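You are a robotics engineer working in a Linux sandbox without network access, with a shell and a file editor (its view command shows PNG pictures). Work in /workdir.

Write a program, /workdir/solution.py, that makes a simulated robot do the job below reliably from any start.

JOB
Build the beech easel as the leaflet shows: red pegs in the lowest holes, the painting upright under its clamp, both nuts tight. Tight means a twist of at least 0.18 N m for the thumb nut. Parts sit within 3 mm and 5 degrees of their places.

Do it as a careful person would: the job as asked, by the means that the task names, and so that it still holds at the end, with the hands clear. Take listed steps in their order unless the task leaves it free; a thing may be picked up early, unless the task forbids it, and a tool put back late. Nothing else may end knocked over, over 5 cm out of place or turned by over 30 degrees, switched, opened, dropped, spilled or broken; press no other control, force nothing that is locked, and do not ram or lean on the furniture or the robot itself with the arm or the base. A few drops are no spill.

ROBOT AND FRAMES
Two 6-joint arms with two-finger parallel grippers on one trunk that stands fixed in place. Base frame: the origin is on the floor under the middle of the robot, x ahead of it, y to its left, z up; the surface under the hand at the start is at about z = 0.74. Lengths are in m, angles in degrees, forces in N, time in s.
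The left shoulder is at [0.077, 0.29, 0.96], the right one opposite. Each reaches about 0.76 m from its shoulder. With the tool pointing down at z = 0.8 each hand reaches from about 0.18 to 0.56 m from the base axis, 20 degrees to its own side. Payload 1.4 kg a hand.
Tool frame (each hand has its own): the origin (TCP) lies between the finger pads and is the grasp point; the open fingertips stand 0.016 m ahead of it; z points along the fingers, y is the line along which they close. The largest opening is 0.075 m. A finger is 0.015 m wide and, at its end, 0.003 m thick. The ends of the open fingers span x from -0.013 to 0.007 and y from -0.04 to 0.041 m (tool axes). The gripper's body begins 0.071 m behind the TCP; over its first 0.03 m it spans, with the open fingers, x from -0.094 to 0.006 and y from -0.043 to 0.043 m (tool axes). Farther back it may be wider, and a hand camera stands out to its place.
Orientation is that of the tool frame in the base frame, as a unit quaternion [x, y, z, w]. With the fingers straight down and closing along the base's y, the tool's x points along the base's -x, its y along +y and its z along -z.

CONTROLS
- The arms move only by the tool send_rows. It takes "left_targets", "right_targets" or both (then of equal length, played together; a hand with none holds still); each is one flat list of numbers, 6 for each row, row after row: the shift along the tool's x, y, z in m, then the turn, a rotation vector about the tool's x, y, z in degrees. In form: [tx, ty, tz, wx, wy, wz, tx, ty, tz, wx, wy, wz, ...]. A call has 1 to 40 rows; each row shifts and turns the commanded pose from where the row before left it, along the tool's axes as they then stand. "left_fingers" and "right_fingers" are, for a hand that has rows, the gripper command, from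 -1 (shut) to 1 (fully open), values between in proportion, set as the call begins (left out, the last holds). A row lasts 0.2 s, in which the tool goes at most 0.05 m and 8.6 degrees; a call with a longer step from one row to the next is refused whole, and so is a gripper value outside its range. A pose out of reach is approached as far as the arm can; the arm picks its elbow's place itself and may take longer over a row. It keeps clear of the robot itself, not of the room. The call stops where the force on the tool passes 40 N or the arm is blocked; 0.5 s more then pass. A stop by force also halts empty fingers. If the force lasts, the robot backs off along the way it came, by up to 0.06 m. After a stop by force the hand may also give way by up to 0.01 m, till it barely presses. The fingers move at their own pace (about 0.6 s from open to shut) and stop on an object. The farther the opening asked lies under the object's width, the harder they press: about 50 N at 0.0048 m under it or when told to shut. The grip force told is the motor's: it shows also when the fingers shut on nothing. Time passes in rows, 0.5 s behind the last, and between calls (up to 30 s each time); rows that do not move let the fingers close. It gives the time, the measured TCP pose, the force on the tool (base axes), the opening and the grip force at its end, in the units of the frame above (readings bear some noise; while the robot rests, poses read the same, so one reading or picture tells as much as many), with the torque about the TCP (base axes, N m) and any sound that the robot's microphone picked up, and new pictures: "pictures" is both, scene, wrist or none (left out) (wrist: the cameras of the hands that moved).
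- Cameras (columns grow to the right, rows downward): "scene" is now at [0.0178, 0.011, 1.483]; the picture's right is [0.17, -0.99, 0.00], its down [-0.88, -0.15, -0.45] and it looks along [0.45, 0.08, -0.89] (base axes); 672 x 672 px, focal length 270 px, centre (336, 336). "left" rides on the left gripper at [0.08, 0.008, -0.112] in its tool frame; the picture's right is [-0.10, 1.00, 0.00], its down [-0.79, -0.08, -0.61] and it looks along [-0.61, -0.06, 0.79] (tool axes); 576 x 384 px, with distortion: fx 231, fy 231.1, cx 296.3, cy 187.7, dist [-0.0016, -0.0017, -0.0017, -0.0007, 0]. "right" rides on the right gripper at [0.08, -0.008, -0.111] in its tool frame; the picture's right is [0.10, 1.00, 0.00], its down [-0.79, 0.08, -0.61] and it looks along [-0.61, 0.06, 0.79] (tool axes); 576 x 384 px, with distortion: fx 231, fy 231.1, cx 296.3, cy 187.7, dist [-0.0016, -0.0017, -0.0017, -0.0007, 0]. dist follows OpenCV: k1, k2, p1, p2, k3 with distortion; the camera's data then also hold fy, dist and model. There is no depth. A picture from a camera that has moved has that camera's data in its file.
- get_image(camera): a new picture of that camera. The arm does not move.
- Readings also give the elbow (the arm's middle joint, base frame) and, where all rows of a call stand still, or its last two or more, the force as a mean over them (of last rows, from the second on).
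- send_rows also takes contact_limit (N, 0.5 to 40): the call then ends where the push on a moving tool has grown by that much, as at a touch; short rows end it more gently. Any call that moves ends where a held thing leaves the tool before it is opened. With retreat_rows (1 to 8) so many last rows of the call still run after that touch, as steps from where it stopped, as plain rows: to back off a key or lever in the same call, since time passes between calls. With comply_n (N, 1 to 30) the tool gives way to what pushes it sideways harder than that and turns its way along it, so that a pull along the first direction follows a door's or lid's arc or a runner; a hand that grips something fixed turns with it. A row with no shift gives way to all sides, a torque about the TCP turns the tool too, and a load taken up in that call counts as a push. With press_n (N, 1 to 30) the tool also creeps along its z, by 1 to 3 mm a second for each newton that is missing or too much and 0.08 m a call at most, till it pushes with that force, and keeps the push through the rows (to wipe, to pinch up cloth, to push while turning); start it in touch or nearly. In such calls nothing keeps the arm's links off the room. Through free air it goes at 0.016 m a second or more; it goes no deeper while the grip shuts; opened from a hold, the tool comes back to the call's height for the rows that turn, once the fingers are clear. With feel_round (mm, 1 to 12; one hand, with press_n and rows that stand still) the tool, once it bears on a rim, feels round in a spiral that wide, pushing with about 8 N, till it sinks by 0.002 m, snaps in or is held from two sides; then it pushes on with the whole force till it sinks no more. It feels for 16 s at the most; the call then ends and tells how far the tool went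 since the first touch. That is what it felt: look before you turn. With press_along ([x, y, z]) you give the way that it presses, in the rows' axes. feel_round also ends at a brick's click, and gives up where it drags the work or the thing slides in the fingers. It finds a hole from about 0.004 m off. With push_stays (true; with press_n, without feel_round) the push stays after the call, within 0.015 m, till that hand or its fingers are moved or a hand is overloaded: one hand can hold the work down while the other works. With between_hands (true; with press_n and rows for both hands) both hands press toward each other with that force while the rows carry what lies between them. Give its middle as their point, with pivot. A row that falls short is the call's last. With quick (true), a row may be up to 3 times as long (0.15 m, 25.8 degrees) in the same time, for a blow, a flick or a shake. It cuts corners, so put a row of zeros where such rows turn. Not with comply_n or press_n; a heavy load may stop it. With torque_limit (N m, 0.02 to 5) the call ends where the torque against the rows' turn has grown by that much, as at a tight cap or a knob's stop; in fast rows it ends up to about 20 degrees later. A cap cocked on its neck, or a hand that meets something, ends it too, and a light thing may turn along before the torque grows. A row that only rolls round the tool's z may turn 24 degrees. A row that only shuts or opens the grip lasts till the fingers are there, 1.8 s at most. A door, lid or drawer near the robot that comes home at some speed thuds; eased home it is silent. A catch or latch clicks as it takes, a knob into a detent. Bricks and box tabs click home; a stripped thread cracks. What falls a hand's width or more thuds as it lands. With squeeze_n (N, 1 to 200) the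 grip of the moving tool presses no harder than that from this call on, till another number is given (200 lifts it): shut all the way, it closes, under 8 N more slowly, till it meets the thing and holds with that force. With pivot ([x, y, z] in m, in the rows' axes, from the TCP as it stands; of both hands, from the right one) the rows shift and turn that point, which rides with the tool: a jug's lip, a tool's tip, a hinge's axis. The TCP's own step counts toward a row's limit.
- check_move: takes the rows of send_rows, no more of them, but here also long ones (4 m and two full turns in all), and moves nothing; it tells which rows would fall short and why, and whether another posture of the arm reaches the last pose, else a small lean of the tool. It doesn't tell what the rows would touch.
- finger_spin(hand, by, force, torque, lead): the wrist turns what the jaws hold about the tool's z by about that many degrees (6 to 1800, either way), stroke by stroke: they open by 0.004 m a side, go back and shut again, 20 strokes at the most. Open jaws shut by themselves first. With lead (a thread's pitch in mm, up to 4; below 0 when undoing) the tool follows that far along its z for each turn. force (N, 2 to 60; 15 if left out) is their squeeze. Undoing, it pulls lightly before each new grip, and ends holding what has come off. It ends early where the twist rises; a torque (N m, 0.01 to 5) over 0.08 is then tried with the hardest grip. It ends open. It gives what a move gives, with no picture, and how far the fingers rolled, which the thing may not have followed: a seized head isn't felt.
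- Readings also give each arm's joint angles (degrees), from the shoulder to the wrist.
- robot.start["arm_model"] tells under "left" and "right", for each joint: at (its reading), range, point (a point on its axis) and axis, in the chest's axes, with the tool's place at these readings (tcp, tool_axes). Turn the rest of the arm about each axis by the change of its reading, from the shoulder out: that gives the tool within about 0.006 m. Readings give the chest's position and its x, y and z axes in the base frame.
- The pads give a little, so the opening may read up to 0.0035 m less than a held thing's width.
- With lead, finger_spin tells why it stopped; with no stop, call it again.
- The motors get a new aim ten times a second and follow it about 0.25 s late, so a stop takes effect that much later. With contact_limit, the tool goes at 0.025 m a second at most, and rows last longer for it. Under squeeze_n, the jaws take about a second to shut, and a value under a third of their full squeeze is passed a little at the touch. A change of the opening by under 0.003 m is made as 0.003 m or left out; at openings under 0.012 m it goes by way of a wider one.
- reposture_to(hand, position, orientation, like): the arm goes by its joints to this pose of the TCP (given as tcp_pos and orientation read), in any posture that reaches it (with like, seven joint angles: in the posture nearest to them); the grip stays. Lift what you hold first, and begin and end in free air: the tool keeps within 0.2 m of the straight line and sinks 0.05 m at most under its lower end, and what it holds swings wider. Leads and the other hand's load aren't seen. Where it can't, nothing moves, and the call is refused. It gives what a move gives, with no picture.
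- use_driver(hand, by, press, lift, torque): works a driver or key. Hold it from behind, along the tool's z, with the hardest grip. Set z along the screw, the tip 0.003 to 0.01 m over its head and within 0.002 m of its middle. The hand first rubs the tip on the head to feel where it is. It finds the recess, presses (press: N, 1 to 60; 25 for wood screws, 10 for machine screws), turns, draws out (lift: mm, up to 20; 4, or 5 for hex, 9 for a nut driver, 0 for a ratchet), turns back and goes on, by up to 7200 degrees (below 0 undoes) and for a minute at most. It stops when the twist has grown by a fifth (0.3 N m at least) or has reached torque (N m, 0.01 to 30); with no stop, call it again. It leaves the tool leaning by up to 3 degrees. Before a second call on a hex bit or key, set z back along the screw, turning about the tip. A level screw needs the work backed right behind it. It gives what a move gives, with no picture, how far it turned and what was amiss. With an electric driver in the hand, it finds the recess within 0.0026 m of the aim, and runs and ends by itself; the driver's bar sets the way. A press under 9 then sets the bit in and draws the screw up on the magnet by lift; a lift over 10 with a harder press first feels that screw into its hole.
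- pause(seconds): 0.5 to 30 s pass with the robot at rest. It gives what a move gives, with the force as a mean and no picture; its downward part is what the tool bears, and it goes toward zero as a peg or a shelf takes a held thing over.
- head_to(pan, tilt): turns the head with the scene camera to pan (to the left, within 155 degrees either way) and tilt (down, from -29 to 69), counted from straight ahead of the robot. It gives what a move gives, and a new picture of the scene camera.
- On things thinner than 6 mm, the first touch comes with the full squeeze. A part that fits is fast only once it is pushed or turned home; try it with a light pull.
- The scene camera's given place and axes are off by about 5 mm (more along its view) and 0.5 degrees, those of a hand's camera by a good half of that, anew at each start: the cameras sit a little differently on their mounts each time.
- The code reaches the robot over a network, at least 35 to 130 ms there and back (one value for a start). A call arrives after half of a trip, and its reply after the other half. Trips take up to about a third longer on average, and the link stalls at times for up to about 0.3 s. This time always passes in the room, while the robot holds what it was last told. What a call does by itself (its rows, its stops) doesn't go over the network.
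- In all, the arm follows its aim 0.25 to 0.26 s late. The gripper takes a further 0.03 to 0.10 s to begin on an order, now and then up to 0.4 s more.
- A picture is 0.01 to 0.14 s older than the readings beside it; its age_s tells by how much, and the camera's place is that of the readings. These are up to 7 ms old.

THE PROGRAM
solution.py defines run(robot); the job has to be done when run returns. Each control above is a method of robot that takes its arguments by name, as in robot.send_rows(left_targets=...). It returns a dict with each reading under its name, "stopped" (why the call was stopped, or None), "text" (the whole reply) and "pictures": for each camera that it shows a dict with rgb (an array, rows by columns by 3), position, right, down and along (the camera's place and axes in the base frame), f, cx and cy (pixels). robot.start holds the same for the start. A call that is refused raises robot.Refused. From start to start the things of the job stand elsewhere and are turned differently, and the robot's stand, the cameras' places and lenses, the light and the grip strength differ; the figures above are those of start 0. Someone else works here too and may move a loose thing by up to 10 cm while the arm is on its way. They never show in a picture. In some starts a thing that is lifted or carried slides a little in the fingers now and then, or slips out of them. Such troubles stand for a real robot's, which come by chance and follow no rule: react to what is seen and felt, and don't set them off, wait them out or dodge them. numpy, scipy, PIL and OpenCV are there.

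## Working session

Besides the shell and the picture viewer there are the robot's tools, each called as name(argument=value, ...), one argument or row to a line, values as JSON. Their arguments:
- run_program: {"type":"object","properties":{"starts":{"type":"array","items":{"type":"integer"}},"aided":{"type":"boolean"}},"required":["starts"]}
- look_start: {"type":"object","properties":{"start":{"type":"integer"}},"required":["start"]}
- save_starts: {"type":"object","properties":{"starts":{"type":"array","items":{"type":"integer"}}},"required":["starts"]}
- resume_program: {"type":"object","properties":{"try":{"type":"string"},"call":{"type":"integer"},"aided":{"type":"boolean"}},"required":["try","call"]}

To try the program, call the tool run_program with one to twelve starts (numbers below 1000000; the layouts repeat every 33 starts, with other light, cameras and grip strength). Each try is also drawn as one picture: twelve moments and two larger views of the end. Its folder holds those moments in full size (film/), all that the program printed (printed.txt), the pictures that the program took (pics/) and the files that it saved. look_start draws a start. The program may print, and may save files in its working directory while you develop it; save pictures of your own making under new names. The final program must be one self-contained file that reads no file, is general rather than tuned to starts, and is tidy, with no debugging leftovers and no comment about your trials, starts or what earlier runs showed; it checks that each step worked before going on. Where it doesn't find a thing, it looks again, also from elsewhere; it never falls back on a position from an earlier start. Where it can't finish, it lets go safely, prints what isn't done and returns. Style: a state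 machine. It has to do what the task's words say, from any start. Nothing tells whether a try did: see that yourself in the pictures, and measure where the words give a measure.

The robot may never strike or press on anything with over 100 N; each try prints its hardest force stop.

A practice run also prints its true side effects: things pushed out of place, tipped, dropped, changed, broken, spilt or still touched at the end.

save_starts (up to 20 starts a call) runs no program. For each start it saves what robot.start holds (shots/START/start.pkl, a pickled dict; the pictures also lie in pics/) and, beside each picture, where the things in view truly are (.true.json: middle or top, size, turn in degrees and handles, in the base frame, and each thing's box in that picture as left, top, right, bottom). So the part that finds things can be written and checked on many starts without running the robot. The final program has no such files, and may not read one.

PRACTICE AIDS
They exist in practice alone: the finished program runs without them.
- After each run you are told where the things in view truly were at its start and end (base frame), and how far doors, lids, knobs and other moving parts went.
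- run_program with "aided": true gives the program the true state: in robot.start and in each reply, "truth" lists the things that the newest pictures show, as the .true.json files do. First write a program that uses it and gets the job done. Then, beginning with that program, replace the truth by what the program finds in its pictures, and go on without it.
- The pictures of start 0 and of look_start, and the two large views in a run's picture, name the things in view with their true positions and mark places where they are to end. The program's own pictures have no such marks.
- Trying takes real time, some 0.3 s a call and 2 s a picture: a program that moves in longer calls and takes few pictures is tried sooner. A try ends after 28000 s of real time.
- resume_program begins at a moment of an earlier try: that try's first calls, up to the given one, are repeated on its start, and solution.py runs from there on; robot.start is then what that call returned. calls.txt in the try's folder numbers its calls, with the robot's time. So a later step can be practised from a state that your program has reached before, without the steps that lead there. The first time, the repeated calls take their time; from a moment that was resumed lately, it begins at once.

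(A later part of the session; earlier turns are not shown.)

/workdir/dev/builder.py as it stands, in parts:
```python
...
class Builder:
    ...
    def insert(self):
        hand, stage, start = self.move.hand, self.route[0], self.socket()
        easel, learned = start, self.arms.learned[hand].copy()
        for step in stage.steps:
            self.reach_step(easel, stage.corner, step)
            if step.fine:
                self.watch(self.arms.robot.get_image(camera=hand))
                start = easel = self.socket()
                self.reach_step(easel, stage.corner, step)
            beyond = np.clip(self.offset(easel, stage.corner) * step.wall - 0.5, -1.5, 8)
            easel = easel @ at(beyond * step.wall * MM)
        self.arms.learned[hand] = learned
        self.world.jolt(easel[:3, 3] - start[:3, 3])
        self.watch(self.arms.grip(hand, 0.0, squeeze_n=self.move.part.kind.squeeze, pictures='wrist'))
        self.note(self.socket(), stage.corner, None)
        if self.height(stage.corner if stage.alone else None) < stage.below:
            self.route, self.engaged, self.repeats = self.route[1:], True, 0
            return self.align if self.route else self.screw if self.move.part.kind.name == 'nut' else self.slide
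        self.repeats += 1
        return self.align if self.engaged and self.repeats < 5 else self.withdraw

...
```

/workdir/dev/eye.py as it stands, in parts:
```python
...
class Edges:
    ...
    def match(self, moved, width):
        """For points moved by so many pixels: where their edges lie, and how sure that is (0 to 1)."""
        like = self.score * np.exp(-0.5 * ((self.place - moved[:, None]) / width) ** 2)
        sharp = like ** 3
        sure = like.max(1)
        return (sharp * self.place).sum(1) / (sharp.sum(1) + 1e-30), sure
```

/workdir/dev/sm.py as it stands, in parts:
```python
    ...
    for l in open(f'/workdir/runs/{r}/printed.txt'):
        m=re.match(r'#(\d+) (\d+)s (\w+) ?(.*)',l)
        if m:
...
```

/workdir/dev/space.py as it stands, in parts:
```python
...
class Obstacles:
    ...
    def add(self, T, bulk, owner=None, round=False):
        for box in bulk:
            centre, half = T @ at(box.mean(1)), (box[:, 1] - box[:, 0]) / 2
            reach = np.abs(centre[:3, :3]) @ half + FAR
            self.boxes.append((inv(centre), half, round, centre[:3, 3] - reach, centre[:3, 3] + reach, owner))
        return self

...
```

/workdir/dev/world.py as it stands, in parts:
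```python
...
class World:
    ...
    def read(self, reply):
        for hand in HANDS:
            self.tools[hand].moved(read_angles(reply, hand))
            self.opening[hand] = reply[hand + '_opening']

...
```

```bash
cd /workdir; diff /tmp/dev_bak_039/routes.py dev/routes.py; cat dev/arms.py; ls runs | tr '\n' ' '
```

```text
34,40c34,40
< def hook(way, rim, width, toward, tilt, depth, offset=NIL, lean=NIL):
<     """The steps that hook an edge of some width into its hole."""
<     dip, tilt = 0.5 * (width - 3) * math.tan(math.radians(tilt)), lean + np.cross(toward * tilt, way)
<     return [Step(offset - 3.5 * toward - way * (rim + 3), tilt),
<             Step(offset - 3.5 * toward - way * (rim - dip), tilt, tries=3),
<             Step(offset + 4 * toward - way * (rim - dip), tilt, toward, 3),
<             Step(offset + 3.5 * toward - way * (rim - depth), lean + 0.8 * (tilt - lean), toward)]
---
> def hook(rim, width, toward, tilt, depth, offset=NIL, lean=NIL):
>     """The steps that hook an edge of some width into its slot: it is set on the rim and slid on till it drops in."""
>     dip, roll = width * math.sin(math.radians(tilt)), np.cross(UP, toward * tilt)
>     return [Step(offset - 3.5 * toward + UP * (rim + 3), lean + roll),
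>             Step(offset - 3.5 * toward + UP * (rim - dip - 1.5), lean + roll),
>             Step(offset + 5 * toward + UP * (rim - dip - 3), lean + roll, toward),
>             Step(offset + 2.5 * toward + UP * (rim - depth), lean + 0.6 * roll, toward)]
43,47c43,46
< def foot_route(side, seat):
<     pitch, yaw = -10 * X, UP * (1 if seat == 0 else -1)
<     across = hook(-UP, 28, 24, side * X, 12, 8, 5 * Y, pitch) + [Step((0, 5, 17), pitch, tries=1)]
<     along = [Step((0, 4, 16.4), pitch, tries=3), Step((0, -4, 16.4), pitch + yaw, -Y, 3),
<              Step((0, -3.5, 9.5), 0.8 * pitch + 1.5 * yaw, -Y), Step((0, 0, 6), 1.5 * yaw, tries=1)]
---
> def foot_route(side):
>     across = hook(28, 24, side * X, 7, 9, 5 * Y, -10 * X) + [Step((1.2 * side, 5, 17), -8 * X, tries=1)]
>     along = [Step((0, 4, 15.5), -5 * X), Step((0, 3, 12), -5 * X, tries=1), Step((0, -6, 10.5), -4 * X, -Y),
>              Step((0, -1, 5), tries=1)]
56,58c55,56
<     near = [step(-4, 33, 12), step(-4, 27.1, 12, tries=3), step(4, 27.1, 12, wall=side * X, tries=3),
<             step(3.5, 18, 8, wall=side * X)]
<     far = [step(0, 17, 8), step(-5, 17, 7), step(-5, 16, 1, tries=1, squeeze=10), step(7, 15, 0, tries=3),
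---
>     near = [step(-3.5, 30.5, 7.5), step(-3.5, 23, 7.5), step(5, 21.5, 7.5, wall=side * X), step(2.5, 18.5, 5.5, wall=side * X)]
>     far = [step(0, 19.5, 6), step(-5, 19, 6), step(-5, 16, 1, tries=1, squeeze=10), step(7, 15, 0, tries=3),
60,61c58,59
<     back = hook(-UP, 12.2, 16, Y, 15, 6.5) + [Step((0, 1, 3), tries=1)]
<     return [Stage(corner, near, 21.5, alone=True), Stage(corner, far, 20), Stage(np.array([0, 8, 12.3]), back, 8)]
---
>     back = hook(12.2, 16, Y, 10, 7.5) + [Step((0, 1.2, 3), tries=1)]
>     return [Stage(corner, near, 22.8, alone=True), Stage(corner, far, 20), Stage(np.array([0, 8, 12.3]), back, 8)]
72,75c70,73
< def peg_route(toward):
<     tilt = np.cross(15 * toward, Y)
<     steps = [Step(-2.2 * toward - 24 * Y, tilt, tries=4), Step(-2.2 * toward - 20.3 * Y, tilt),
<              Step(2.5 * toward - 18 * Y, tilt), Step(2 * toward - 16 * Y, 0.5 * tilt, tries=1),
---
> def peg_route(toward, stroke):
>     tilt, across = np.cross(15 * toward, Y), stroke * toward
>     steps = [Step(-across - 24 * Y, tilt, tries=4), Step(-across - 20.3 * Y, tilt),
>              Step(1.2 * across - 18 * Y, tilt), Step(across - 16 * Y, 0.5 * tilt, tries=1),
99c97
<         return [foot_route(side, seat) for side in (1, -1)]
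---
>         return [foot_route(side) for side in (1, -1)]
105c103
<         return [peg_route(toward) for toward in (UP, X, -X, -UP)]
---
>         return [peg_route(toward, stroke) for stroke in (2.2, 3.5) for toward in (UP, X, -X, -UP)]

# ---------------------------------------------------------------- moving the arms
# Moves are planned in true joint angles. The aim that is sent leads each joint by what its friction holds it back.

class Trouble(Exception):
    """A step did not go as it should."""


def eased(count):
    share = np.arange(1, count + 1) / count
    return share - 0.8 * np.sin(2 * math.pi * share) / (2 * math.pi)


def within(axes, shift_mm, turn_degrees):
    """A tolerance along and about the axes of a pose."""
    return np.kron(np.eye(2), axes[:3, :3].T) / spread(shift_mm, turn_degrees)[:, None]


class Arms:
    ROW = np.array([0.046, 8.0])
    SAG = np.array([0.0, -0.13, -0.17, 0.0, 0.0, 0.0])
    SCATTER = np.array([0.11, 0.28, 0.24, 0.11, 0.08, 0.08])
    LEAST_STEP = np.array([0.18, 0.5, 0.4, 0.13, 0.11, 0.11])
    STIFFNESS = np.array([50.0, 60.0, 80.0, 20.0, 10.0, 10.0])

    def __init__(self, robot, world):
        self.robot, self.world = robot, world
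        self.aim = {hand: world.tools[hand].readings for hand in HANDS}
        self.learned = {hand: np.zeros((2, 6)) for hand in HANDS}

    def call(self, control, **arguments):
        try:
            reply = getattr(self.robot, control)(**arguments)
        except self.robot.Refused as refusal:
            raise Trouble(f'{control} was refused: {refusal}') from refusal
        self.world.read(reply)
        return reply

    def readings(self, hand):
        return self.world.tools[hand].readings

    def send(self, hand, aims, opening=None, pictures='none', **options):
        """Plays aims (in the readings' angles) as rows and gives the last reply."""
        poses = [fk(hand, self.aim[hand])]
        for aim in np.clip(aims, LIMITS[:, 0] + 0.7, LIMITS[:, 1] - 0.7):
            for count in itertools.count(1):
                P = fk(hand, np.linspace(self.aim[hand], aim, count + 1))
                if (np.transpose(gap(P[:-1], P[1:])) <= self.ROW).all():
                    break
            poses += list(P[1:])
            self.aim[hand] = aim
        rows = twist(np.array(poses[:-1]), np.array(poses[1:])) * np.repeat([1, math.degrees(1)], 3)
        if opening is not None:
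            options[hand + '_fingers'] = float(np.clip(2 * opening / FULL_OPENING - 1, -1, 1))
        for first in range(0, len(rows), 40):
            options[hand + '_targets'] = np.round(rows[first:first + 40], 9).ravel().tolist()
            reply = self.call('send_rows', pictures=pictures if first + 40 >= len(rows) else 'none', **options)
            if reply['stopped'] or 'out of reach' in reply['text']:
                self.aim[hand] = self.readings(hand)
                raise Trouble(f'the {hand} arm stopped: {reply["stopped"] or "out of reach"}')
        return reply

    @staticmethod
    def friction(q):
        return np.array([0.5, 1.15 + 0.96 * math.sin(math.radians(q[1])), 1.05, 1.22, 1.14, 0.82])

    def lead(self, hand, way):
        """The aims that take the joints through true angles; where they end, and which way each moved last."""
        way = np.asarray(way) - self.world.tools[hand].offset()
        if not np.isfinite(way).all():
            raise Trouble(f'the {hand} arm cannot reach there')
        place, sense, aims = self.readings(hand), np.zeros(6, int), []
        self.learned[hand] *= math.exp(-norm(way[-1] - place) / 80)
        for q in way:
            moves = np.abs(q - place) > 0.1
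            sense, place = np.where(moves, np.sign(q - place).astype(int), sense), np.where(moves, q, place)
            aims.append(place + self.SAG + sense * (self.friction(q) + self.learned[hand][sense.clip(0), range(6)]))
        return aims, place, sense

    def follow(self, hand, way, rest=2, learn=True, **options):
        """Goes through true joint angles, one set a row, and rests there."""
        start, learned, (aims, place, sense) = self.readings(hand), self.learned[hand], self.lead(hand, way)
        reply = self.send(hand, aims + [aims[-1]] * rest + [place + self.SAG], **options)
        if learn:
            short = sense * (place - self.readings(hand))
            learned[sense.clip(0), range(6)] += np.where(np.abs(self.readings(hand) - start) > 0.15, 0.6, 0.4) * short
            np.clip(learned, -0.5 * self.friction(place), 0.8 * self.friction(place), out=learned)
        return reply

    def levers(self, hand, point):
        """What one degree of each joint does at a point that rides with the tool, as twists (6x6)."""
        J = joint_twists(hand, self.world.tools[hand].angles())
        J[:3] += np.cross(J[3:].T, point).T
        return J * math.radians(1)

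    def nudge(self, hand, pose, tolerance, point):
        """The small move of a few joints that best brings the tool to a pose, or None if there is no gain.

        The tolerance is a matrix that turns an error (a twist about the point, in the base's axes) into a cost.
        """
        tool = self.world.tools[hand]
        J = tolerance @ self.levers(hand, point)
        wanted = tolerance @ twist(SAME, inv(at(point)) @ pose @ inv(tool.pose()) @ at(point))
        options = [(wanted @ wanted - 1.0, None)]
        for count in range(1, 7):
            for joints in map(list, itertools.combinations(range(6), count)):
                change = np.zeros(6)
                change[joints] = np.linalg.lstsq(J[:, joints], wanted, rcond=None)[0]
                change = np.sign(change) * np.maximum(np.abs(change), self.LEAST_STEP)
                cost = np.square(J @ change - wanted).sum() + np.square(J * self.SCATTER)[:, joints].sum()
                options.append((cost, change))
        return min(options, key=lambda option: option[0])[1]

    def settle(self, hand, pose, tolerance, point=None, tries=4, **options):
        """Nudges the tool toward a pose until it is near enough, or so many times."""
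        tool = self.world.tools[hand]
        for _ in range(tries):
            if gap(tool.pose(), pose)[1] > 3.5:
                self.glide(hand, pose, stride=0.003, swing=1.2, learn=False, **options)
                continue
            change = self.nudge(hand, pose, tolerance, pose[:3, 3] if point is None else point)
            if change is None:
                break
            count = math.ceil(np.abs(change).max() / 0.8)
            self.follow(hand, tool.angles() + np.outer(steps(0, count, 1)[1:] / count, change), rest=3, **options)

    def dip(self, hand, point, depth, **options):
        """Lowers a point that rides with the tool by turning the shoulder alone."""
        change = np.eye(6)[1] * -depth / self.levers(hand, point)[2, 1]
        way = self.world.tools[hand].angles() + np.outer(steps(0, 1, 0.2)[1:], change)
        return self.follow(hand, way, rest=3, learn=False, **options)

    def glide(self, hand, *poses, stride=0.02, swing=6.0, **options):
        """Goes straight through true tool poses."""
        ends = (self.world.tools[hand].pose(),) + poses
        return self.follow(hand, ik(hand, np.vstack([line(A, B, stride, swing) for A, B in zip(ends, ends[1:])])), **options)

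    def beyond(self, hand, q, force, point=None):
        """By how much the joints have to aim beyond their places to push with a force at a point or the TCP."""
        point = fk(hand, q)[:3, 3] if point is None else point
        return np.degrees(np.r_[force, np.cross(point, force)] @ joint_twists(hand, q) / self.STIFFNESS)

    def lean(self, hand, pose, point, force, **options):
        """Goes straight to a pose and on by as much as it takes to push with a force at a point."""
        tool = self.world.tools[hand]
        way = ik(hand, line(tool.pose(), pose, min(max(gap(tool.pose(), pose)[0] / 4, 0.001), 0.005), 1.0))
        return self.follow(hand, way + self.beyond(hand, tool.angles(), force, point) * eased(len(way))[:, None], learn=False, **options)

    def travel(self, hand, space, goal, **options):
        """Goes round the obstacles to true joint angles."""
        tool = self.world.tools[hand]
        path = space.path(tool.angles(), goal, tool.offset()) if np.isfinite(goal).all() else None
        if path is None:
            raise Trouble(f'no free way for the {hand} arm')
        way = []
        for a, b in zip(path, path[1:]):
            P = fk(hand, np.linspace(a, b, 11))
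            length = np.sum(gap(P[:-1], P[1:]), axis=1) / self.ROW
            way += list(a + (b - a) * eased(int(1.8 * length.max()) + 2)[:, None])
        return self.follow(hand, way, **options)

    def relax(self, hand, **options):
        """Stops pushing: the aim comes back to where the joints are."""
        return self.send(hand, np.linspace(self.aim[hand], self.readings(hand) + self.SAG, 4)[1:], **options)

    def grip(self, hand, opening, **options):
        return self.send(hand, [self.aim[hand]] * 2, opening, **options)

    def rebase(self, hand):
        """Makes the aim exactly known again, unless the arms are too close together for that."""
        aim = self.readings(hand) + self.SAG
        T = fk(hand, aim)
        with contextlib.suppress(Trouble):
            self.call('reposture_to', hand=hand, position=T[:3, 3].tolist(),
                      orientation=Rotation.from_matrix(T[:3, :3]).as_quat().tolist(), like=np.insert(aim, 2, 0).tolist())
            self.aim[hand] = aim
002_start1 004_start0 005_start1 006_start0 006_start1 007_start0 008_start0 009_start0 009_start1 010_start0 011_start0 012_start0 012_start1 012_start2 012_start3 012_start4 012_start5 013_start0 014_start0 014_start17 014_start19 014_start2 015_start0 016_start0 017_start0 018_start0 019_start0 020_start0 021_start0 022_start0 023_start0 024_start0 025_start0 026_start0 027_start0 028_start0 029_start1 029_start11 029_start19 029_start2 029_start21 029_start32 029_start6 029_start9 030_start0 031_start0 032_start0 033_start0 034_start0 035_start0 036_start0 037_start0 038_start1 038_start3 038_start4 038_start5 039_start1 039_start17 039_start4 039_start5 040_start1 040_start10 040_start11 040_start12 040_start13 040_start14 040_start2 040_start3 040_start6 040_start7 040_start8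 040_start9 
```

```bash
cd /workdir; cat dev/parts.py | sed -n 1,165p
```

```text
# ---------------------------------------------------------------- the easel's parts (mm)
# The easel's frame is its sill's: x to the right, y to the back, z up from the table.

SPAN = 56.0
POSTS_Y = -36.3
PITCH, THREAD = 1.0, 5.6
TIGHT = 0.32
HOVER = 0.007


def pair(half_x, *rest):
    """A box at each of the easel's two sides."""
    return [(x - half_x, x + half_x, *rest) for x in (-SPAN, SPAN)]


def place(x, y, z):
    return shift(x * MM, y * MM, z * MM)


@dataclass(eq=False)
class Kind:
    """A kind of part: its looks, its bulk, where it may be gripped, and where it belongs."""
    name: str
    shape: Shape
    bulk: list
    grips: list
    seats: list
    entry: float
    spins: np.ndarray = None
    rest: np.ndarray = None
    way_in: tuple = (0, 0, -1)
    squeeze: float = 60.0
    give: float = 0.3
    round: bool = False
    spot: tuple = (0, 0, 0)
    view: tuple = (0, 0, 0)
    mouths: tuple = ((0, 0, 0),)
    taker: str = None
    play: tuple = (0.4, 0.4, 0.5, 0.5, 0.5)

    def __post_init__(self):
        self.shape.done()
        self.bulk = np.array(self.bulk, float).reshape(-1, 3, 2) * MM
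        self.spins = SAME[None] if self.spins is None else self.spins
        self.rest = SAME if self.rest is None else self.rest
        self.entry *= MM
        self.way_in, self.view = np.array(self.way_in, float), np.array(self.view)
        self.play = np.r_[np.array([*self.play[:2], 0.15]) * MM, np.radians(self.play[2:])]
        self.spot, self.mouths = np.array(self.spot) * MM, np.array(self.mouths) * MM
        self.mouth = self.mouths.mean(0)


def make_kinds():
    half_turn, any_turn = rz(np.array([0, 180])), rz(np.arange(0, 360, 15))
    sill = Shape('beech').block([(-100, 100, -14, 14, 0, 28)], pair(12.6, -14, 14, 13.9, 28))
    foot = Shape('beech').block([(-12, 12, -83, 83, 0, 28)], [
        (-12, 12, -69.85, -52.65, 15.8, 28), (-12, 12, 38.7, 67.9, 0, 14.3), (-6.3, 6.3, 7.55, 26.45, 5, 28)])
    rail = Shape('beech').block([(-85, 85, -8, 8, 0, 28), (-26, 26, -54, -8, 0, 11.8)], pair(12.6, -8, 8, 0, 12.3))
    rail.rod((0, -31, 11.8), (0, -31, 20), 20, 'brass').disc((0, -31, 20), UP, 17.7, 'unknown')
    upright = Shape('beech').block([(-6, 6, -9, 9, -21, 0)])
    upright.hull(rectangle(9, 12, 0) + rectangle(9, 12, 196.2) + rectangle(5, 7.7, 200.3))
    upright.rod((0, 0, 200), (0, 0, 222), 2.8, 'steel', rims=(1,))
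    for z, s in itertools.product((22, 44, 66), (-1, 1)):
        upright.disc((0, 12 * s, z), (0, s, 0), 4.1)
    peg = Shape('red').hull([(8.66 * math.cos(t), y, 8.66 * math.sin(t))
                             for t in (np.arange(8) + 0.5) * math.pi / 4 for y in (-16, 0)])
    peg.rod((0, 0, 0), (0, 22, 0), 3.7, rims=(1,))
    ledge_bulk = [(-90, 90, -38, 18, 0, 16), (-90, 90, -38, -32.3, 16, 23)]
    ledge = Shape('beech').block(ledge_bulk, pair(9.8, -12.6, 12.6, 0, 16))
    painting = Shape('canvas').block([(-70, 70, -8, 8, 0, 100)])
    for band, low, high in (('meadow', 0.2, 26), ('trees', 26, 68), ('sky', 68, 99.8)):
        painting.solid(corners((-69.8, 69.8, -8.05, -7.9, low, high)), band)
    clamp = Shape('walnut').block([(-74, 74, -38, 18, 6.3, 22), (-74, 74, -38, -32.5, 0, 6.3),
                                   (-30, 30, 0, 18, 0, 6.3)], pair(9.8, -12.6, 12.6, 6.3, 22))
    head = Shape('beech').block([(-80, 80, -12, 12, 0, 12)])
    for x in (-SPAN, SPAN):
        head.disc((x, 0, 12), UP, 3.55).disc((x, 0, 0), -UP, 3.55)
    nut = Shape('black').rod((0, 0, 6.4), (0, 0, 19), 13.7).rod((0, 0, 0), (0, 0, 6.4), 7.1, rims=(0,))
    cup = Shape('steel').rod((0, 0, 0), (0, 0, 34), 16)

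    posts = [(-SPAN, 0, 0), (SPAN, 0, 0)]

    def both(y, z):
        return [place(x, y, z) for x in (-SPAN, SPAN)]

    return [
        Kind('sill', sill, [(-100, 100, -14, 14, 0, 28)],
             [(-43, 43, -14, 14, 0, 28), (69, 100, -14, 14, 0, 28), (-100, -69, -14, 14, 0, 28)], [SAME], 0, half_turn),
        Kind('foot', foot, [(-12, 12, -83, 83, 0, 28)],
             [(-12, 12, -83, 38, 0, 28), (-12, 12, 68, 83, 0, 28)], both(-53.3, 0), 28, spot=(0, 18, 0), view=(0, 1, 0),
             mouths=[(0, 53.3, 0)], play=(0.3, 0.3, 0.1, 0.2, 1.3)),
        Kind('dipper rail', rail, [(-85, 85, -8, 8, 0, 28), (-26, 26, -54, -8, 0, 12), (-11, 11, -51, -11, 12, 20),
                                   (-19, 19, -44, -18, 12, 20)],
             [(x - 8, x + 8, -8, 8, 12, 28) for x in (-30, -25, 25, 30)] + [(x - 8, x + 8, -8, 8, 0, 28) for x in (-79, 79)],
             [place(0, -114.55, 3.5)], 24.5, mouths=posts, taker='foot', play=(1.5, 0.5, 1.0, 0.1, 0.4)),
        Kind('upright', upright, [(-6, 6, -9, 9, -21, 0), (-9, 9, -12, 12, 0, 200), (-3, 3, -3, 3, 200, 222)],
             [(-9, 9, -12, 12, 4, 196)], both(POSTS_Y, 28), 21, half_turn, rx(-90),
             spot=(0, 0, 55), view=(0, 0, -1), mouths=[(0, 0, -21)], taker='foot', play=(0.6, 0.5, 0.3, 0.3, 1.2)),
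        Kind('peg', peg, [(-8, 8, -16, 0, -8, 8), (-4, 4, 0, 22, -4, 4)],
             [(-8, 8, -16, -4, -8, 8), (-8, 8, -19, -7, -8, 8)],
             both(POSTS_Y - 12, 50), 22, ry(np.arange(0, 360, 45)), way_in=(0, 1, 0), spot=(0, -8, 0),
             view=(0, 1, 0), mouths=[(0, 22, 0)], taker='upright', play=(0.6, 0.8, 1.5, 3, 1.5)),
        Kind('ledge', ledge, ledge_bulk, [(-90, 90, -38, 18, 0, 16)], [place(0, POSTS_Y, 57.8)], 192.2, mouths=posts, taker='upright', play=(0.7, 0.5, 1.5, 0.3, 0.4)),
        Kind('painting', painting, [(-70, 70, -8, 8, 0, 100)], [(-70, 70, -8, 8, 83, 100)],
             [place(0, POSTS_Y - 21.8, 73.8)], 7, squeeze=20, give=1.2, mouths=posts, taker='ledge', play=(1.5, 1.2, 1.0, 0.3, 0.8)),
        Kind('clamp', clamp, [(-74, 74, -38, 18, 0, 22)], [(-74, 74, -38, 18, 4, 22)],
             [place(0, POSTS_Y, 167.5)], 76.2, mouths=posts, taker='upright', play=(0.8, 0.8, 1.5, 0.5, 0.4)),
        Kind('head rail', head, [(-80, 80, -12, 12, 0, 12)], [(-80, 80, -12, 12, 0, 12)],
             [place(0, POSTS_Y, 228.2)], 21.8, half_turn, mouths=posts, taker='upright', play=(1.0, 1.0, 0.3, 0.2, 0.7)),
        Kind('nut', nut, [(-14, 14, -14, 14, 0, 19)], [(-14, 14, -7, 7, 3, 19)], both(POSTS_Y, 240.2), 9.8, any_turn,
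             round=True, taker='upright', play=(0.8, 0.8, 0.5, 0.5, 0)),
        Kind('cup', cup, [(-16, 16, -16, 16, 0, 34)], [(-16, 16, -7, 7, 12, 34)], [place(0, -145.55, 15.3)], 8.2,
             any_turn, squeeze=12, round=True, taker='dipper rail', play=(1.5, 1.2, 0.5, 0.5, 0))]


ORDER = make_kinds()
KINDS = {kind.name: kind for kind in ORDER}


def resting(kind, up):
    """The pose of a part that lies on the table with its middle over the origin and the given axis up."""
    up = np.array(up, float)
    x = np.roll(np.abs(up), 1)
    T = at(np.zeros(3), np.array([x, np.cross(up, x), up]))
    box = apply(T, [kind.shape.lo, kind.shape.hi])
    return shift(*-box.mean(0)[:2], TABLE_Z - box[:, 2].min()) @ T


def upward_axis(T):
    k = int(np.abs(T[2, :3]).argmax())
    return tuple(np.eye(3)[k] * np.sign(T[2, k]) + 0.0)


# ---------------------------------------------------------------- the gripper (mm, in the tool's frame)

FINGER_Z = np.array([16, 8, 0, -10, -20, -38, -52, -66.0])
FINGER_BACK = np.array([-5, -11, -18, -28, -38, -60, -90, -92.0])
FINGER_OUTSIDE = np.array([2.2, 3.2, 4.5, 7.0, 10.2, 17.2, 21.5, 25.0])
FINGER_FRONT = 7.0
FULL_OPENING = 0.075


def finger_shape():
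    """The finger on the side of +y, from its pad."""
    shape = Shape('black')
    rings = [[(x, y, z) for x in (FINGER_FRONT, back) for y in (0, outside)]
             for z, back, outside in zip(FINGER_Z, FINGER_BACK, FINGER_OUTSIDE)]
    for a, b in zip(rings, rings[1:]):
        shape.solid(a + b)
    return shape.edge([ring[1] for ring in rings[-2::-1]] + [ring[0] for ring in rings[:3]]).done()


def palm_shape():
    shape = Shape('black')
    shape.solid(corners((-94, 7, -45, 45, -84, -61)))
    shape.solid(corners((-73, -15, -29, 29, -190, -84)))
    return shape.done()


FINGER, PALM = finger_shape(), palm_shape()
MIRROR = np.diag([1.0, -1.0, 1.0, 1.0])
TABLE = Shape('table').block([(100, 1100, -700, 700, -30, -0.1)]).done()

PLATE = Shape('black').block([(-80, 165, -410, 410, 820, 890)]).done()
```

```bash
cd /workdir; cat > dev/st.py <<'E'
"""st.py RUN-prefix...: success per kind and stage."""
import sys,re,glob,collections
for pre in sys.argv[1:]:
    S=collections.defaultdict(str)
    for f in sorted(glob.glob(f'/workdir/runs/{pre}*/printed.txt')):
        L=open(f).read().split('\n'); ins=[]
        st=[(i,m) for i,l in enumerate(L) if (m:=re.match(r'#(\d+) (\d+)s (\w+) ?(.*)',l))]
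        stage=0; seen=set()
        for k,(i,m) in enumerate(st[:-1]):
            if m[3]=='offer': stage=0
            if m[3]=='insert':
                kind=m[4].split()[0]; body=L[i+1:st[k+1][0]]; first=[b for b in body if re.match(r'   #\d+ r',b)][0]
                key=re.sub(r'-','',re.match(r'   #\d+ r\d+ (.*?) /',first)[1]).split()[-1] if kind not in('peg','nut') else ''
                ins.append((kind,key,st[k+1][1][3]))
        for j,(kind,key,nxt) in enumerate(ins):
            ok=nxt!='withdraw' and not (j+1<len(ins) and ins[j+1][:2]==(kind,key) and nxt=='align')
            S[kind,key]+='+' if ok else '-'; seen.add((kind,key))
        for k in seen: S[k]+=' '
    print('==',pre)
    for k,v in S.items(): print(k,'%d/%d'%(v.count('+'),v.count('+')+v.count('-')),v)
E
python3 dev/st.py 038 039 040
```

```text
== 038
('foot', '31') 8/8 ++ ++ ++ ++ 
('foot', '16.4') 8/8 ++ ++ ++ ++ 
('dipper', '33') 3/3 + + + 
('dipper', '17') 3/8 -+ + ----+ 
('upright', '24') 3/4 -++ + 
('dipper', '15.2') 1/1 + 
== 039
('foot', '31') 9/10 ++ +-+ +++ ++ 
('foot', '16.4') 8/19 -++ ---++ +-----+ --++ 
('dipper', '33') 2/15 --+ ------ -----+ 
('dipper', '17') 2/3 -+ + 
('dipper', '15.2') 2/2 + + 
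('upright', '24') 4/4 ++ ++ 
('peg', '') 3/11 +-------- ++ 
('ledge', '194.7') 1/2 -+ 
('ledge', '172.9') 1/1 + 
('painting', '9.5') 1/4 ---+ 
('clamp', '78.7') 1/1 + 
('clamp', '56.9') 1/1 + 
('head', '24.3') 1/1 + 
('nut', '') 2/2 ++ Traceback (most recent call last):
  File "/workdir/dev/st.py", line 12, in <module>
    kind=m[4].split()[0]; body=L[i+1:st[k+1][0]]; first=[b for b in body if re.match(r'   #\d+ r',b)][0]
                                                        ~~~~~~~~~~~~~~~~~~~~~~~~~~~~~~~~~~~~~~~~~~~~~^^^
IndexError: list index out of range
```

```bash
cd /workdir; sed -i "s/first=\[b for b in body if re.match(r'   #\\\\d+ r',b)\]\[0\]/first=([b for b in body if re.match(r'   #\\\\d+ r',b)]+['   #0 r0 0 \/'])[0]/" dev/st.py; python3 dev/st.py 040; grep -h -A9 "insert dipper" runs/039_start4/printed.txt | grep -v "^#" | head -64 | cut -c1-130
```

```text
== 040
('foot', '31') 19/95 ------+--- +---------- --------+ -+-------- ++ +++ ----+-+ ------------- --+---+ +-----+ ---+---- -+++---- 
('foot', '15.5') 9/51 ----- + + ++ +--------+ ---+-+ -----+ ---------- ----- ----- 
('foot', '0') 2/2 ++ 
('dipper', '30.5') 1/10 ---------+ 
('dipper', '19.5') 1/1 + 
   #293 r0 -4 -6 33 / -0 -12 -0  at -4.9 -6.2 33.2 / 0.1 -12.4 0.1  F 0 -0 -0
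   #296 r0 -4 -6 27.1 / -0 -12 -0  at -3.4 -7.3 27.5 / -0.4 -13 0.2  F 0 0 -1
   #299 r0 4 -6 27.1 / -0 -12 -0  at 2.1 -7.4 27.3 / -2 -13.1 0.4  F -0 1 -1
   #301 r0 3.5 -6 18 / -0 -8 -0  at -2 -5.7 26.1 / -0.1 -6.7 0.3  F 4 -3 8
  look#302 dipp:0.66 cup:0.28 err [-3.8 -1.4  0.4] sill [-16.  -9.  -0.]
  eye2#303 dipp:0.60 cup:0.39 err [-3.1 -1.8  0.3] sill [-16.  -9.  -0.]
   #303 r0 SEEN h=37.0  at -1.1 -4.7 25.9 / -0.3 -6.4 -0.6  F 3 -2 7
--
   #309 r0 -4 -6 33 / -0 -12 -0  at -5.3 -5.9 33.3 / -1.5 -11.1 0.4  F 0 -0 -0
   #312 r0 -4 -6 27.1 / -0 -12 -0  at -2.7 -5.2 27.6 / 0.3 -13.4 -0.2  F 1 -0 -1
   #315 r0 4 -6 27.1 / -0 -12 -0  at 2.8 -6 27.6 / -1.5 -13.2 0.4  F 0 -0 -0
   #317 r0 3.5 -6 18 / -0 -8 -0  at -1.5 -7 23.6 / 2.7 -8.8 0.1  F 2 -1 3
  look#318 dipp:0.68 upri:0.38 cup:0.30 err [-3.4 -0.8  0.4] sill [-16.  -8.  -0.]
  eye2#319 dipp:0.62 err [-3.4 -0.8  0.4] sill [-17.  -8.  -0.]
   #319 r0 SEEN h=36.8  at 0.6 -7.2 22.2 / 2.4 -8.5 -0.3  F 1 0 2
--
   #325 r0 -4 -6 33 / -0 -12 -0  at -2.3 -6.1 32.3 / 0.8 -11 -0.4  F 0 1 -2
   #327 r0 -4 -6 27.1 / -0 -12 -0  at -3.7 -5.9 26.8 / -0.1 -10.6 -0.3  F 0 -1 -2
   #329 r0 4 -6 27.1 / -0 -12 -0  at 4.9 -5.5 26.7 / 0.1 -12.4 -0  F -1 0 -1
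   #331 r0 3.5 -6 18 / -0 -8 -0  at -2.9 -5.6 21.4 / 0.9 -7.1 0.5  F -0 -0 0
  look#332 dipp:0.63 err [-2.7 -0.9  0.5] sill [-15.  -9.  -0.]
  eye2#333 dipp:0.51 err [-3.4 -0.7  0.2] sill [-16.  -9.   0.]
   #333 r0 SEEN h=39.3  at 1 -2.5 27.3 / 0.6 -6.9 -0  F 0 0 0
--
   #339 r0 -4 -6 33 / -0 -12 -0  at -5 -6.2 33 / -1.3 -11.5 0.4  F 1 -1 -2
   #341 r0 -4 -6 27.1 / -0 -12 -0  at -3.9 -5.6 27.6 / -0.5 -12.9 -0.2  F -0 -0 -0
   #344 r0 4 -6 27.1 / -0 -12 -0  at 4.1 -7 26.8 / -2.2 -13.3 0.4  F -0 1 -1
   #346 r0 3.5 -6 18 / -0 -8 -0  at 1 -7.7 22.4 / -0.1 -7.4 0.4  F 1 -1 4
  look#347 dipp:0.66 upri:0.39 err [-2.8 -1.4  1.1] sill [-16.  -9.  -0.]
  eye2#348 dipp:0.59 err [-3.1 -1.6  0.8] sill [-16.  -9.  -0.]
   #348 r0 SEEN h=34.3  at 1 -8.1 21.6 / -0.3 -7.3 -0.9  F 0 -1 2
--
   #354 r1 4 -6 33 / 0 12 0  at 3.3 -5.3 34.7 / 1.9 10.5 0.3  F -1 1 -3
   #357 r1 4 -6 27.1 / 0 12 0  at 3.4 -6.6 27.7 / 0.4 11.2 0  F -0 -0 -0
   #360 r1 -4 -6 27.1 / 0 12 0  at -1.6 -6.1 27.2 / 1.4 10.3 -0.2  F 0 -1 -0
   #362 r1 -3.5 -6 18 / 0 8 0  at -4.6 -5.3 19.2 / 2.1 9.5 -0.1  F -0 1 -1
  look#363 dipp:0.63 upri:0.34 pain:0.36 head:0.38 err [-3.5 -1.4  0.5] sill [-17. -10.  -0.]
  eye2#364 dipp:0.53 err [-3.8 -1.3  0.4] sill [-17. -10.  -0.]
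   #364 r1 SEEN h=31.0  at 0.9 -4.2 26.6 / 1.4 2.5 0.5  F -1 1 -1
--
   #370 r0 -4 -6 33 / -0 -12 -0  at -5.3 -5.7 33.5 / -0.8 -11.3 0.3  F 0 -0 -1
   #371 r0 -4 -6 27.1 / -0 -12 -0  at -4.4 -5.9 27 / -1 -11.9 0.2  F 0 -1 -1
   #373 r0 4 -6 27.1 / -0 -12 -0  at 3.1 -6.4 27.3 / -0.2 -11.7 0.3  F 1 0 -1
   #375 r0 3.5 -6 18 / -0 -8 -0  at -7 -4.2 26.4 / 2.1 -7.5 0.6  F 1 -1 4
  look#376 dipp:0.66 err [-3.8 -1.7  0.7] sill [-17.  -9.  -0.]
  eye2#377 dipp:0.56 err [-3.9 -1.7  0.5] sill [-17.  -9.  -0.]
   #377 r0 SEEN h=38.8  at -5.5 -5 26.3 / 1.7 -7.2 0.4  F 2 -1 3
Trouble: the dipper rail does not go in.
```

```bash
cd /workdir; grep -l "feel_round\|press_n" -r dev/*.py dev/old runs/*/calls.txt 2>/dev/null; grep -h "feel_round" -r runs/*/calls.txt | cut -c1-250 | head -20; grep -h -i "felt\|spiral\|drag" runs/*/printed.txt | cut -c1-260 | head -20
```

```text
dev/e3.py
dev/e4.py
dev/e5.py
   felt [ 2.5  3.5 20.1] mm [ 3.1 -2.  -0.1] deg ([0.9, 1.6, 1.0], 39.7, 253.4)
```

```bash
cd /workdir; for s in 1 17 4 5; do echo == $s; grep -A10 "insert foot" runs/039_start$s/printed.txt | grep -v "^--\|look#\|withdraw\|offer\|align\|slide\|seat foot" | cut -c1-110; done | grep -v "^#" | awk '{print}' | grep -A6 " 0 4 16.4" | grep -v "^--" | head -120
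```

```text
   #80 r0 0 4 16.4 / -10 -0 -0  at 0.1 3.7 17 / -10.9 0.8 0.2  F -0 1 -1
   #81 r0 0 -4 16.4 / -10 0 1  at -0.1 -3 16.9 / -11.9 0.3 1  F 0 -0 -0
   #83 r0 0 -3.5 9.5 / -8 0 1.5  at 0.2 -0.8 13.9 / -7.6 -0.3 1.6  F -1 1 5
   #84 r0 0 0 6 / 0 0 1.5  at 0.5 -0.4 13.1 / 0.3 -0.3 1.7  F -1 0 6
  eye2#86 foot:0.70 err [-1.3  0.7 -0.1] sill [-4. -3.  0.]
   #86 r0 SEEN h=14.2  at -0.3 0.5 14.1 / 0.3 0 0.2  F 1 1 6
  eye2#89 foot:0.61 err [ 2.4 -3.5  1.6] sill [-9. -6. -2.]
   #92 r0 0 4 16.4 / -10 -0 -0  at 0.6 4.8 16 / -7.3 -0.4 -0.1  F 0 0 -1
   #93 r0 0 -4 16.4 / -10 0 1  at 0.7 -4.8 15.8 / -8.4 -2.4 0.9  F 1 0 -2
   #95 r0 0 -3.5 9.5 / -8 0 1.5  at 1 -1.4 11.9 / -9 -1.3 1.3  F -0 1 3
   #96 r0 0 0 6 / 0 0 1.5  at 0.7 0.5 4.6 / 0.2 -0.2 1.6  F 0 1 -1
  eye2#98 foot:0.64 err [-1.1  0.1  0.7] sill [-5. -3.  0.]
   #98 r0 SEEN h=4.7  at -0.1 0.1 4.6 / 0.2 0.1 0.3  F -0 0 -1
   #129 r0 -3.5 5 31 / -10 12 0  at -4 5.4 31 / -10.2 11.8 -0.1  F -1 1 -1
   #142 r0 0 4 16.4 / -10 -0 -0  at -0.6 4.4 15 / -9.8 0.1 -0.1  F 1 1 -1
   #145 r0 0 -4 16.4 / -10 -0 -1  at -0.7 -2.6 15.5 / -9 -1.7 -1.1  F 0 1 -1
   #147 r0 0 -3.5 9.5 / -8 -0 -1.5  at -0.5 -1.1 12.6 / -9.2 -1.8 -1.5  F 1 -0 5
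   #148 r0 0 0 6 / -0 -0 -1.5  at 0.4 0.1 3.8 / 0.3 0.1 -1.7  F 1 -0 -1
  eye2#150 foot:0.81 err [-0.7 -0.8  0.6] sill [-5. -3. -0.]
   #150 r0 SEEN h=3.6  at -0 0.5 3.6 / 0.2 0.4 -0.3  F 0 0 -2
== 17
   #83 r0 0 4 16.4 / -10 -0 -0  at 0.4 4 16 / -10.1 0.1 -0.1  F 0 0 -1
   #84 r0 0 -4 16.4 / -10 -0 -1  at 0.2 -3.7 16.2 / -9.7 -0.2 -0.8  F 1 0 -1
   #86 r0 0 -3.5 9.5 / -8 -0 -1.5  at 1.1 -0.2 13.4 / -7.9 1 -1.4  F 1 -1 4
   #87 r0 0 0 6 / -0 -0 -1.5  at 2.4 0.8 12.8 / 1.1 -0.4 -1.2  F 3 -3 6
  eye2#89 foot:0.73 peg:0.32 pain:0.24 err [0.8 0.3 0.2] sill [2. 3. 0.]
   #89 r0 SEEN h=14.7  at -0.1 1.5 14.3 / 1.6 -0.2 1  F 3 -3 4
  eye2#92 foot:0.83 peg:0.35 pain:0.25 err [ 0.4  0.8 -0.2] sill [ 1.  3. -0.]
   #93 r0 0 4 16.4 / -10 -0 -0  at -0.1 4.8 16.3 / -10 0.4 0.1  F 1 0 -0
   #94 r0 0 -4 16.4 / -10 -0 -1  at 0.1 -4 16.3 / -9.9 0.1 -0.6  F -0 -0 -2
   #96 r0 0 -3.5 9.5 / -8 -0 -1.5  at 1.4 0.1 13.4 / -8.3 1.5 -1.4  F 1 -1 3
   #97 r0 0 0 6 / -0 -0 -1.5  at 2.2 1.1 13.1 / 1.3 -0 -1.3  F 4 -3 6
  eye2#99 foot:0.81 pain:0.25 err [-0.3  0.4  0.1] sill [ 2.  2. -0.]
   #99 r0 SEEN h=14.6  at -0.2 1.4 14.2 / 1.6 0.1 0.6  F 3 -1 4
  eye2#102 foot:0.82 peg:0.36 pain:0.26 err [0.5 0.4 0.5] sill [ 2.  2. -0.]
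   #103 r0 0 4 16.4 / -10 -0 -0  at -0.4 3.9 16.5 / -10.5 0.3 -0.1  F -0 0 -0
   #104 r0 0 -4 16.4 / -10 -0 -1  at -0.5 -3.5 16.4 / -10.4 0.2 -0.7  F -1 0 -1
   #106 r0 0 -3.5 9.5 / -8 -0 -1.5  at 0.7 -0.1 13.3 / -8.4 1.9 -1.3  F 1 -1 3
   #107 r0 0 0 6 / -0 -0 -1.5  at -0.2 3.2 13.2 / 1.1 -0.1 -1.7  F -1 -2 5
  eye2#109 foot:0.77 peg:0.37 pain:0.25 err [0.5 0.4 0. ] sill [ 2.  2. -0.]
   #109 r0 SEEN h=14.6  at -0.3 1.8 14.2 / 1.6 0 -0.3  F -0 -1 5
  eye2#112 foot:0.80 pain:0.23 err [0.6 0.7 0.2] sill [ 2.  2. -0.]
   #114 r0 0 4 16.4 / -10 -0 -0  at -0.2 3.4 16.6 / -9.4 0.2 -0  F -0 -0 0
   #115 r0 0 -4 16.4 / -10 -0 -1  at 0.6 -3.9 16.4 / -9.6 0.3 -1.1  F -1 0 -0
   #117 r0 0 -3.5 9.5 / -8 -0 -1.5  at 1.1 -1.4 10.8 / -7.7 1.8 -1.2  F -1 0 -1
   #118 r0 0 0 6 / -0 -0 -1.5  at -0.2 -1.3 3.3 / -0.7 0.1 -1.3  F -0 -0 -1
  eye2#120 foot:0.73 peg:0.34 peg:0.00 pain:0.23 err [0.7 0.7 0.9] sill [ 3.  2. -0.]
   #120 r0 SEEN h=3.5  at -0.2 0.4 3.6 / -0.6 0.1 0.3  F 1 -0 -1
   #163 r0 -3.5 5 31 / -10 12 0  at -2.3 4.7 31.4 / -12.3 12.1 -0.1  F -0 0 -1
   #190 r1 0 4 16.4 / -10 -0 -0  at 0.1 3.7 15.9 / -10.1 -0.2 0.1  F 1 1 -0
   #191 r1 0 -4 16.4 / -10 0 1  at 0.2 -3.8 16.4 / -9.4 -0.7 1.2  F -2 0 -0
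   #193 r1 0 -3.5 9.5 / -8 0 1.5  at 0.3 -0.5 13 / -10.5 -0 1.7  F -2 1 2
   #194 r1 0 0 6 / 0 0 1.5  at 1 -1.6 3.4 / -0.9 -0 1.8  F 1 0 -1
  eye2#196 foot:0.77 pain:0.29 err [0.4 0.1 0.9] sill [ 3.  2. -0.]
   #196 r1 SEEN h=2.9  at -0.2 0.2 3.1 / -0.8 0 -0.2  F 1 1 -0
== 4
   #101 r0 0 4 16.4 / -10 -0 -0  at 0.3 4.9 16.9 / -9.4 -1.3 -0.1  F 0 0 -0
   #102 r0 0 -4 16.4 / -10 -0 -1  at 0.4 -4.9 15.9 / -11.3 -0.8 -1.2  F -0 -0 -1
   #104 r0 0 -3.5 9.5 / -8 -0 -1.5  at -0.5 -2 12.2 / -10.7 -0.9 -1.7  F 0 -1 1
   #105 r0 0 0 6 / -0 -0 -1.5  at 2.5 -2.6 3.7 / -0.3 -0.4 -1.4  F 0 -0 -0
  eye2#107 foot:0.46 err [-0.5 -1.2  0.1] sill [-13. -11.   0.]
   #107 r0 SEEN h=3.1  at 0.5 -0.2 3.1 / -0.1 -0.4 0.3  F -1 -1 -1
   #163 r0 -3.5 5 31 / -10 12 0  at -2.6 5.8 30.6 / -9.3 13.1 0  F 0 -1 -2
   #177 r0 0 4 16.4 / -10 -0 -0  at 0.4 4.4 17 / -9.2 -1.6 -0.2  F 1 -0 -1
   #180 r0 0 -4 16.4 / -10 0 1  at -0.4 -2.8 16.7 / -11 -0.7 1  F 2 -1 -0
   #182 r0 0 -3.5 9.5 / -8 0 1.5  at -1 0.2 13 / -9.4 -0.1 1.5  F 1 -0 3
   #183 r0 0 0 6 / 0 0 1.5  at -1.9 0.5 13 / 0.4 0.5 1.7  F -0 -0 4
  eye2#185 foot:0.76 foot:0.27 err [-0.8  0.9 -0.1] sill [-15.  -9.  -0.]
   #185 r0 SEEN h=14.7  at -0.1 3.4 14.6 / 0.6 0.2 0.5  F 2 -1 4
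  eye2#188 foot:0.58 foot:0.35 cup:0.40 err [-0.9  0.1  0.2] sill [-15. -11.  -0.]
   #191 r0 0 4 16.4 / -10 -0 -0  at 0.5 5.8 17 / -8.1 -1.6 -0.1  F 1 -0 -0
   #193 r0 0 -4 16.4 / -10 0 1  at 0.1 -3.4 16.2 / -11.8 1 1.1  F -1 0 -1
   #195 r0 0 -3.5 9.5 / -8 0 1.5  at -0.1 -0.4 13.5 / -7.5 0.4 1.4  F 0 -0 2
   #196 r0 0 0 6 / 0 0 1.5  at -1.1 -0.3 13 / -0.1 0.5 1.6  F 1 0 3
  eye2#198 foot:0.65 foot:0.26 cup:0.39 err [-0.7  0.7 -0.1] sill [-15. -10.  -0.]
   #198 r0 SEEN h=13.9  at -0.4 0.3 14 / -0.2 0.5 0.2  F -0 -0 4
  eye2#201 sill:0.23 foot:0.58 foot:0.04 err [-3.5  1.2  1.8] sill [-18. -11.  -2.]
   #204 r0 0 4 16.4 / -10 -0 -0  at -0.9 5.5 17.4 / -7.8 -1.8 -0  F 0 -1 -0
   #207 r0 0 -4 16.4 / -10 0 1  at -0.8 0.2 15 / -9.1 -1 1.1  F 1 1 -0
   #209 r0 0 -3.5 9.5 / -8 0 1.5  at -1.3 -2.2 11.1 / -8.7 -0 1.5  F 1 -2 2
   #210 r0 0 0 6 / 0 0 1.5  at -1.5 -0.3 10 / -0.3 0.6 1.5  F 2 -0 2
  eye2#212 foot:0.77 foot:0.29 err [-2.2  0.6  0.9] sill [-16. -11.  -1.]
   #212 r0 SEEN h=15.3  at -1.9 0.4 14 / 5.3 0.5 2.8  F 1 -1 1
  eye2#215 sill:0.34 foot:0.56 foot:0.07 err [-2.1  0.4  1.3] sill [-15. -10.  -2.]
   #218 r0 0 4 16.4 / -10 -0 -0  at -2.5 0.6 17.9 / -8.7 -0.6 0  F -0 0 1
   #221 r0 0 -4 16.4 / -10 0 1  at -2.2 -0.8 17.3 / -8.7 0.1 1  F 1 -1 1
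   #223 r0 0 -3.5 9.5 / -8 0 1.5  at -2.4 -3.7 12 / -8.3 1.1 1.4  F -1 -0 2
   #224 r0 0 0 6 / 0 0 1.5  at -3.7 -0.1 12.2 / -0.1 1 1.4  F -0 -1 3
  eye2#226 foot:0.76 foot:0.33 err [-1.   0.5  0.9] sill [-16. -11.  -1.]
   #226 r0 SEEN h=15.3  at -2 -0.3 13.9 / 5.6 0.3 2.4  F 1 1 3
  eye2#229 sill:0.32 foot:0.55 err [-1.8 -0.7  1.7] sill [-14. -11.  -2.]
   #232 r0 0 4 16.4 / -10 -0 -0  at -2.5 -0.1 18 / -9.5 0.1 -0  F -0 -0 0
   #235 r0 0 -4 16.4 / -10 0 1  at -2.4 -1.9 17.2 / -9.7 0.7 0.7  F 1 -0 1
   #237 r0 0 -3.5 9.5 / -8 0 1.5  at -1.8 -3 12.7 / -8.8 0.5 1.7  F 0 -0 2
   #238 r0 0 0 6 / 0 0 1.5  at -2.2 -0.7 11.9 / -0.2 1.1 1.6  F -1 -1 3
  eye2#240 foot:0.67 foot:0.16 cup:0.39 err [-3.5  0.2  1.7] sill [-16. -11.  -1.]
   #240 r0 SEEN h=15.5  at -3.4 -0.1 14.3 / 5 0.1 2  F 1 0 3
   #245 r1 3.5 5 31 / -10 -12 0  at 3.5 5.3 30.7 / -9 -12 0.1  F -2 1 -1
   #259 r1 0 4 16.4 / -10 -0 -0  at 0.4 4 15.8 / -11.1 1 0.1  F 0 1 -1
   #262 r1 0 -4 16.4 / -10 0 1  at 0.5 -3.3 16.2 / -11.1 -1.1 0.7  F 1 -1 1
   #264 r1 0 -3.5 9.5 / -8 0 1.5  at -0.4 -2 12.8 / -10.9 0.2 1.2  F 1 0 2
   #265 r1 0 0 6 / 0 0 1.5  at -0.3 -0.8 3.1 / -0.2 0 1.9  F -1 0 -1
  eye2#267 sill:0.36 foot:0.69 foot:0.30 err [-1.8 -0.1  0. ] sill [-14. -10.  -0.]
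   #267 r1 SEEN h=3.0  at -1.1 -0.9 2.9 / 0.2 0 0.3  F 1 -0 -1
== 5
   #60 r0 0 4 16.4 / -10 -0 -0  at -0.6 3.8 16.3 / -10.2 -0.2 0.2  F -1 1 -1
   #61 r0 0 -4 16.4 / -10 0 1  at -0.7 -4.9 16.6 / -11.6 -0.2 0.8  F 1 -2 -1
   #63 r0 0 -3.5 9.5 / -8 0 1.5  at -0.1 -1 14.1 / -7.1 0.2 1.7  F 0 0 2
   #64 r0 0 0 6 / 0 0 1.5  at -0.4 0.5 14.4 / 0.8 0.2 1.7  F 1 -3 5
  eye2#66 foot:0.73 err [-0.4  0.7  0.1] sill [ 3. -2.  0.]
   #66 r0 SEEN h=14.4  at -0.3 0.9 14.3 / 0.4 0.3 -0.2  F 1 -2 3
  eye2#69 foot:0.67 err [-0.7  0.   0.8] sill [ 3. -1.  0.]
   #72 r0 0 4 16.4 / -10 -0 -0  at 0.2 3.3 16 / -10 1.7 -0.1  F 1 0 -0
   #73 r0 0 -4 16.4 / -10 0 1  at 0.6 -4.4 16 / -10 -2.7 0.5  F 1 -0 -1
   #75 r0 0 -3.5 9.5 / -8 0 1.5  at 0.7 -1.2 14.2 / -7.5 -0.3 1.2  F 0 -0 2
   #76 r0 0 0 6 / 0 0 1.5  at 0.6 0.8 14.3 / 0.5 -0.3 1.8  F -0 -1 4
  eye2#78 foot:0.67 err [-0.4  0.8  0.4] sill [ 3. -2.  0.]
   #78 r0 SEEN h=14.4  at -0.5 1.8 14.4 / 0.2 -0.1 -0.6  F 1 -1 4
  eye2#81 foot:0.68 err [-0.6  0.3  0.6] sill [ 3. -2.  0.]
   #82 r0 0 4 16.4 / -10 -0 -0  at -0.1 4.5 16.6 / -9.3 -0.5 -0.1  F 0 -0 -0
```

```bash
cd /workdir; grep -n "feel_round\|press_n" dev/e3.py dev/e4.py dev/e5.py | cut -c1-260; grep -l "felt\|feel" runs/*/calls.txt runs/*/printed.txt; for r in 007_start0 008_start0 009_start0 010_start0; do echo == $r; grep -i -h "feel\|spiral\|sank\|drag\|touch" runs/$r/printed.txt | cut -c1-330 | head -8; done
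```

```text
dev/e3.py:27:        r=self.arms.call('send_rows',**{hand+'_targets':[0.0]*6*5},press_n=n,feel_round=w,press_along=self.way(),pictures='wrist')
dev/e4.py:27:        r=self.arms.call('send_rows',**{hand+'_targets':[0.0]*6*5},press_n=n,feel_round=w,press_along=self.way(),pictures='wrist')
dev/e5.py:27:        r=self.arms.call('send_rows',**{hand+'_targets':[0.0]*6*5},press_n=n,feel_round=w,press_along=self.way(),pictures='wrist')
runs/019_start0/printed.txt
== 007_start0
== 008_start0
== 009_start0
== 010_start0
```

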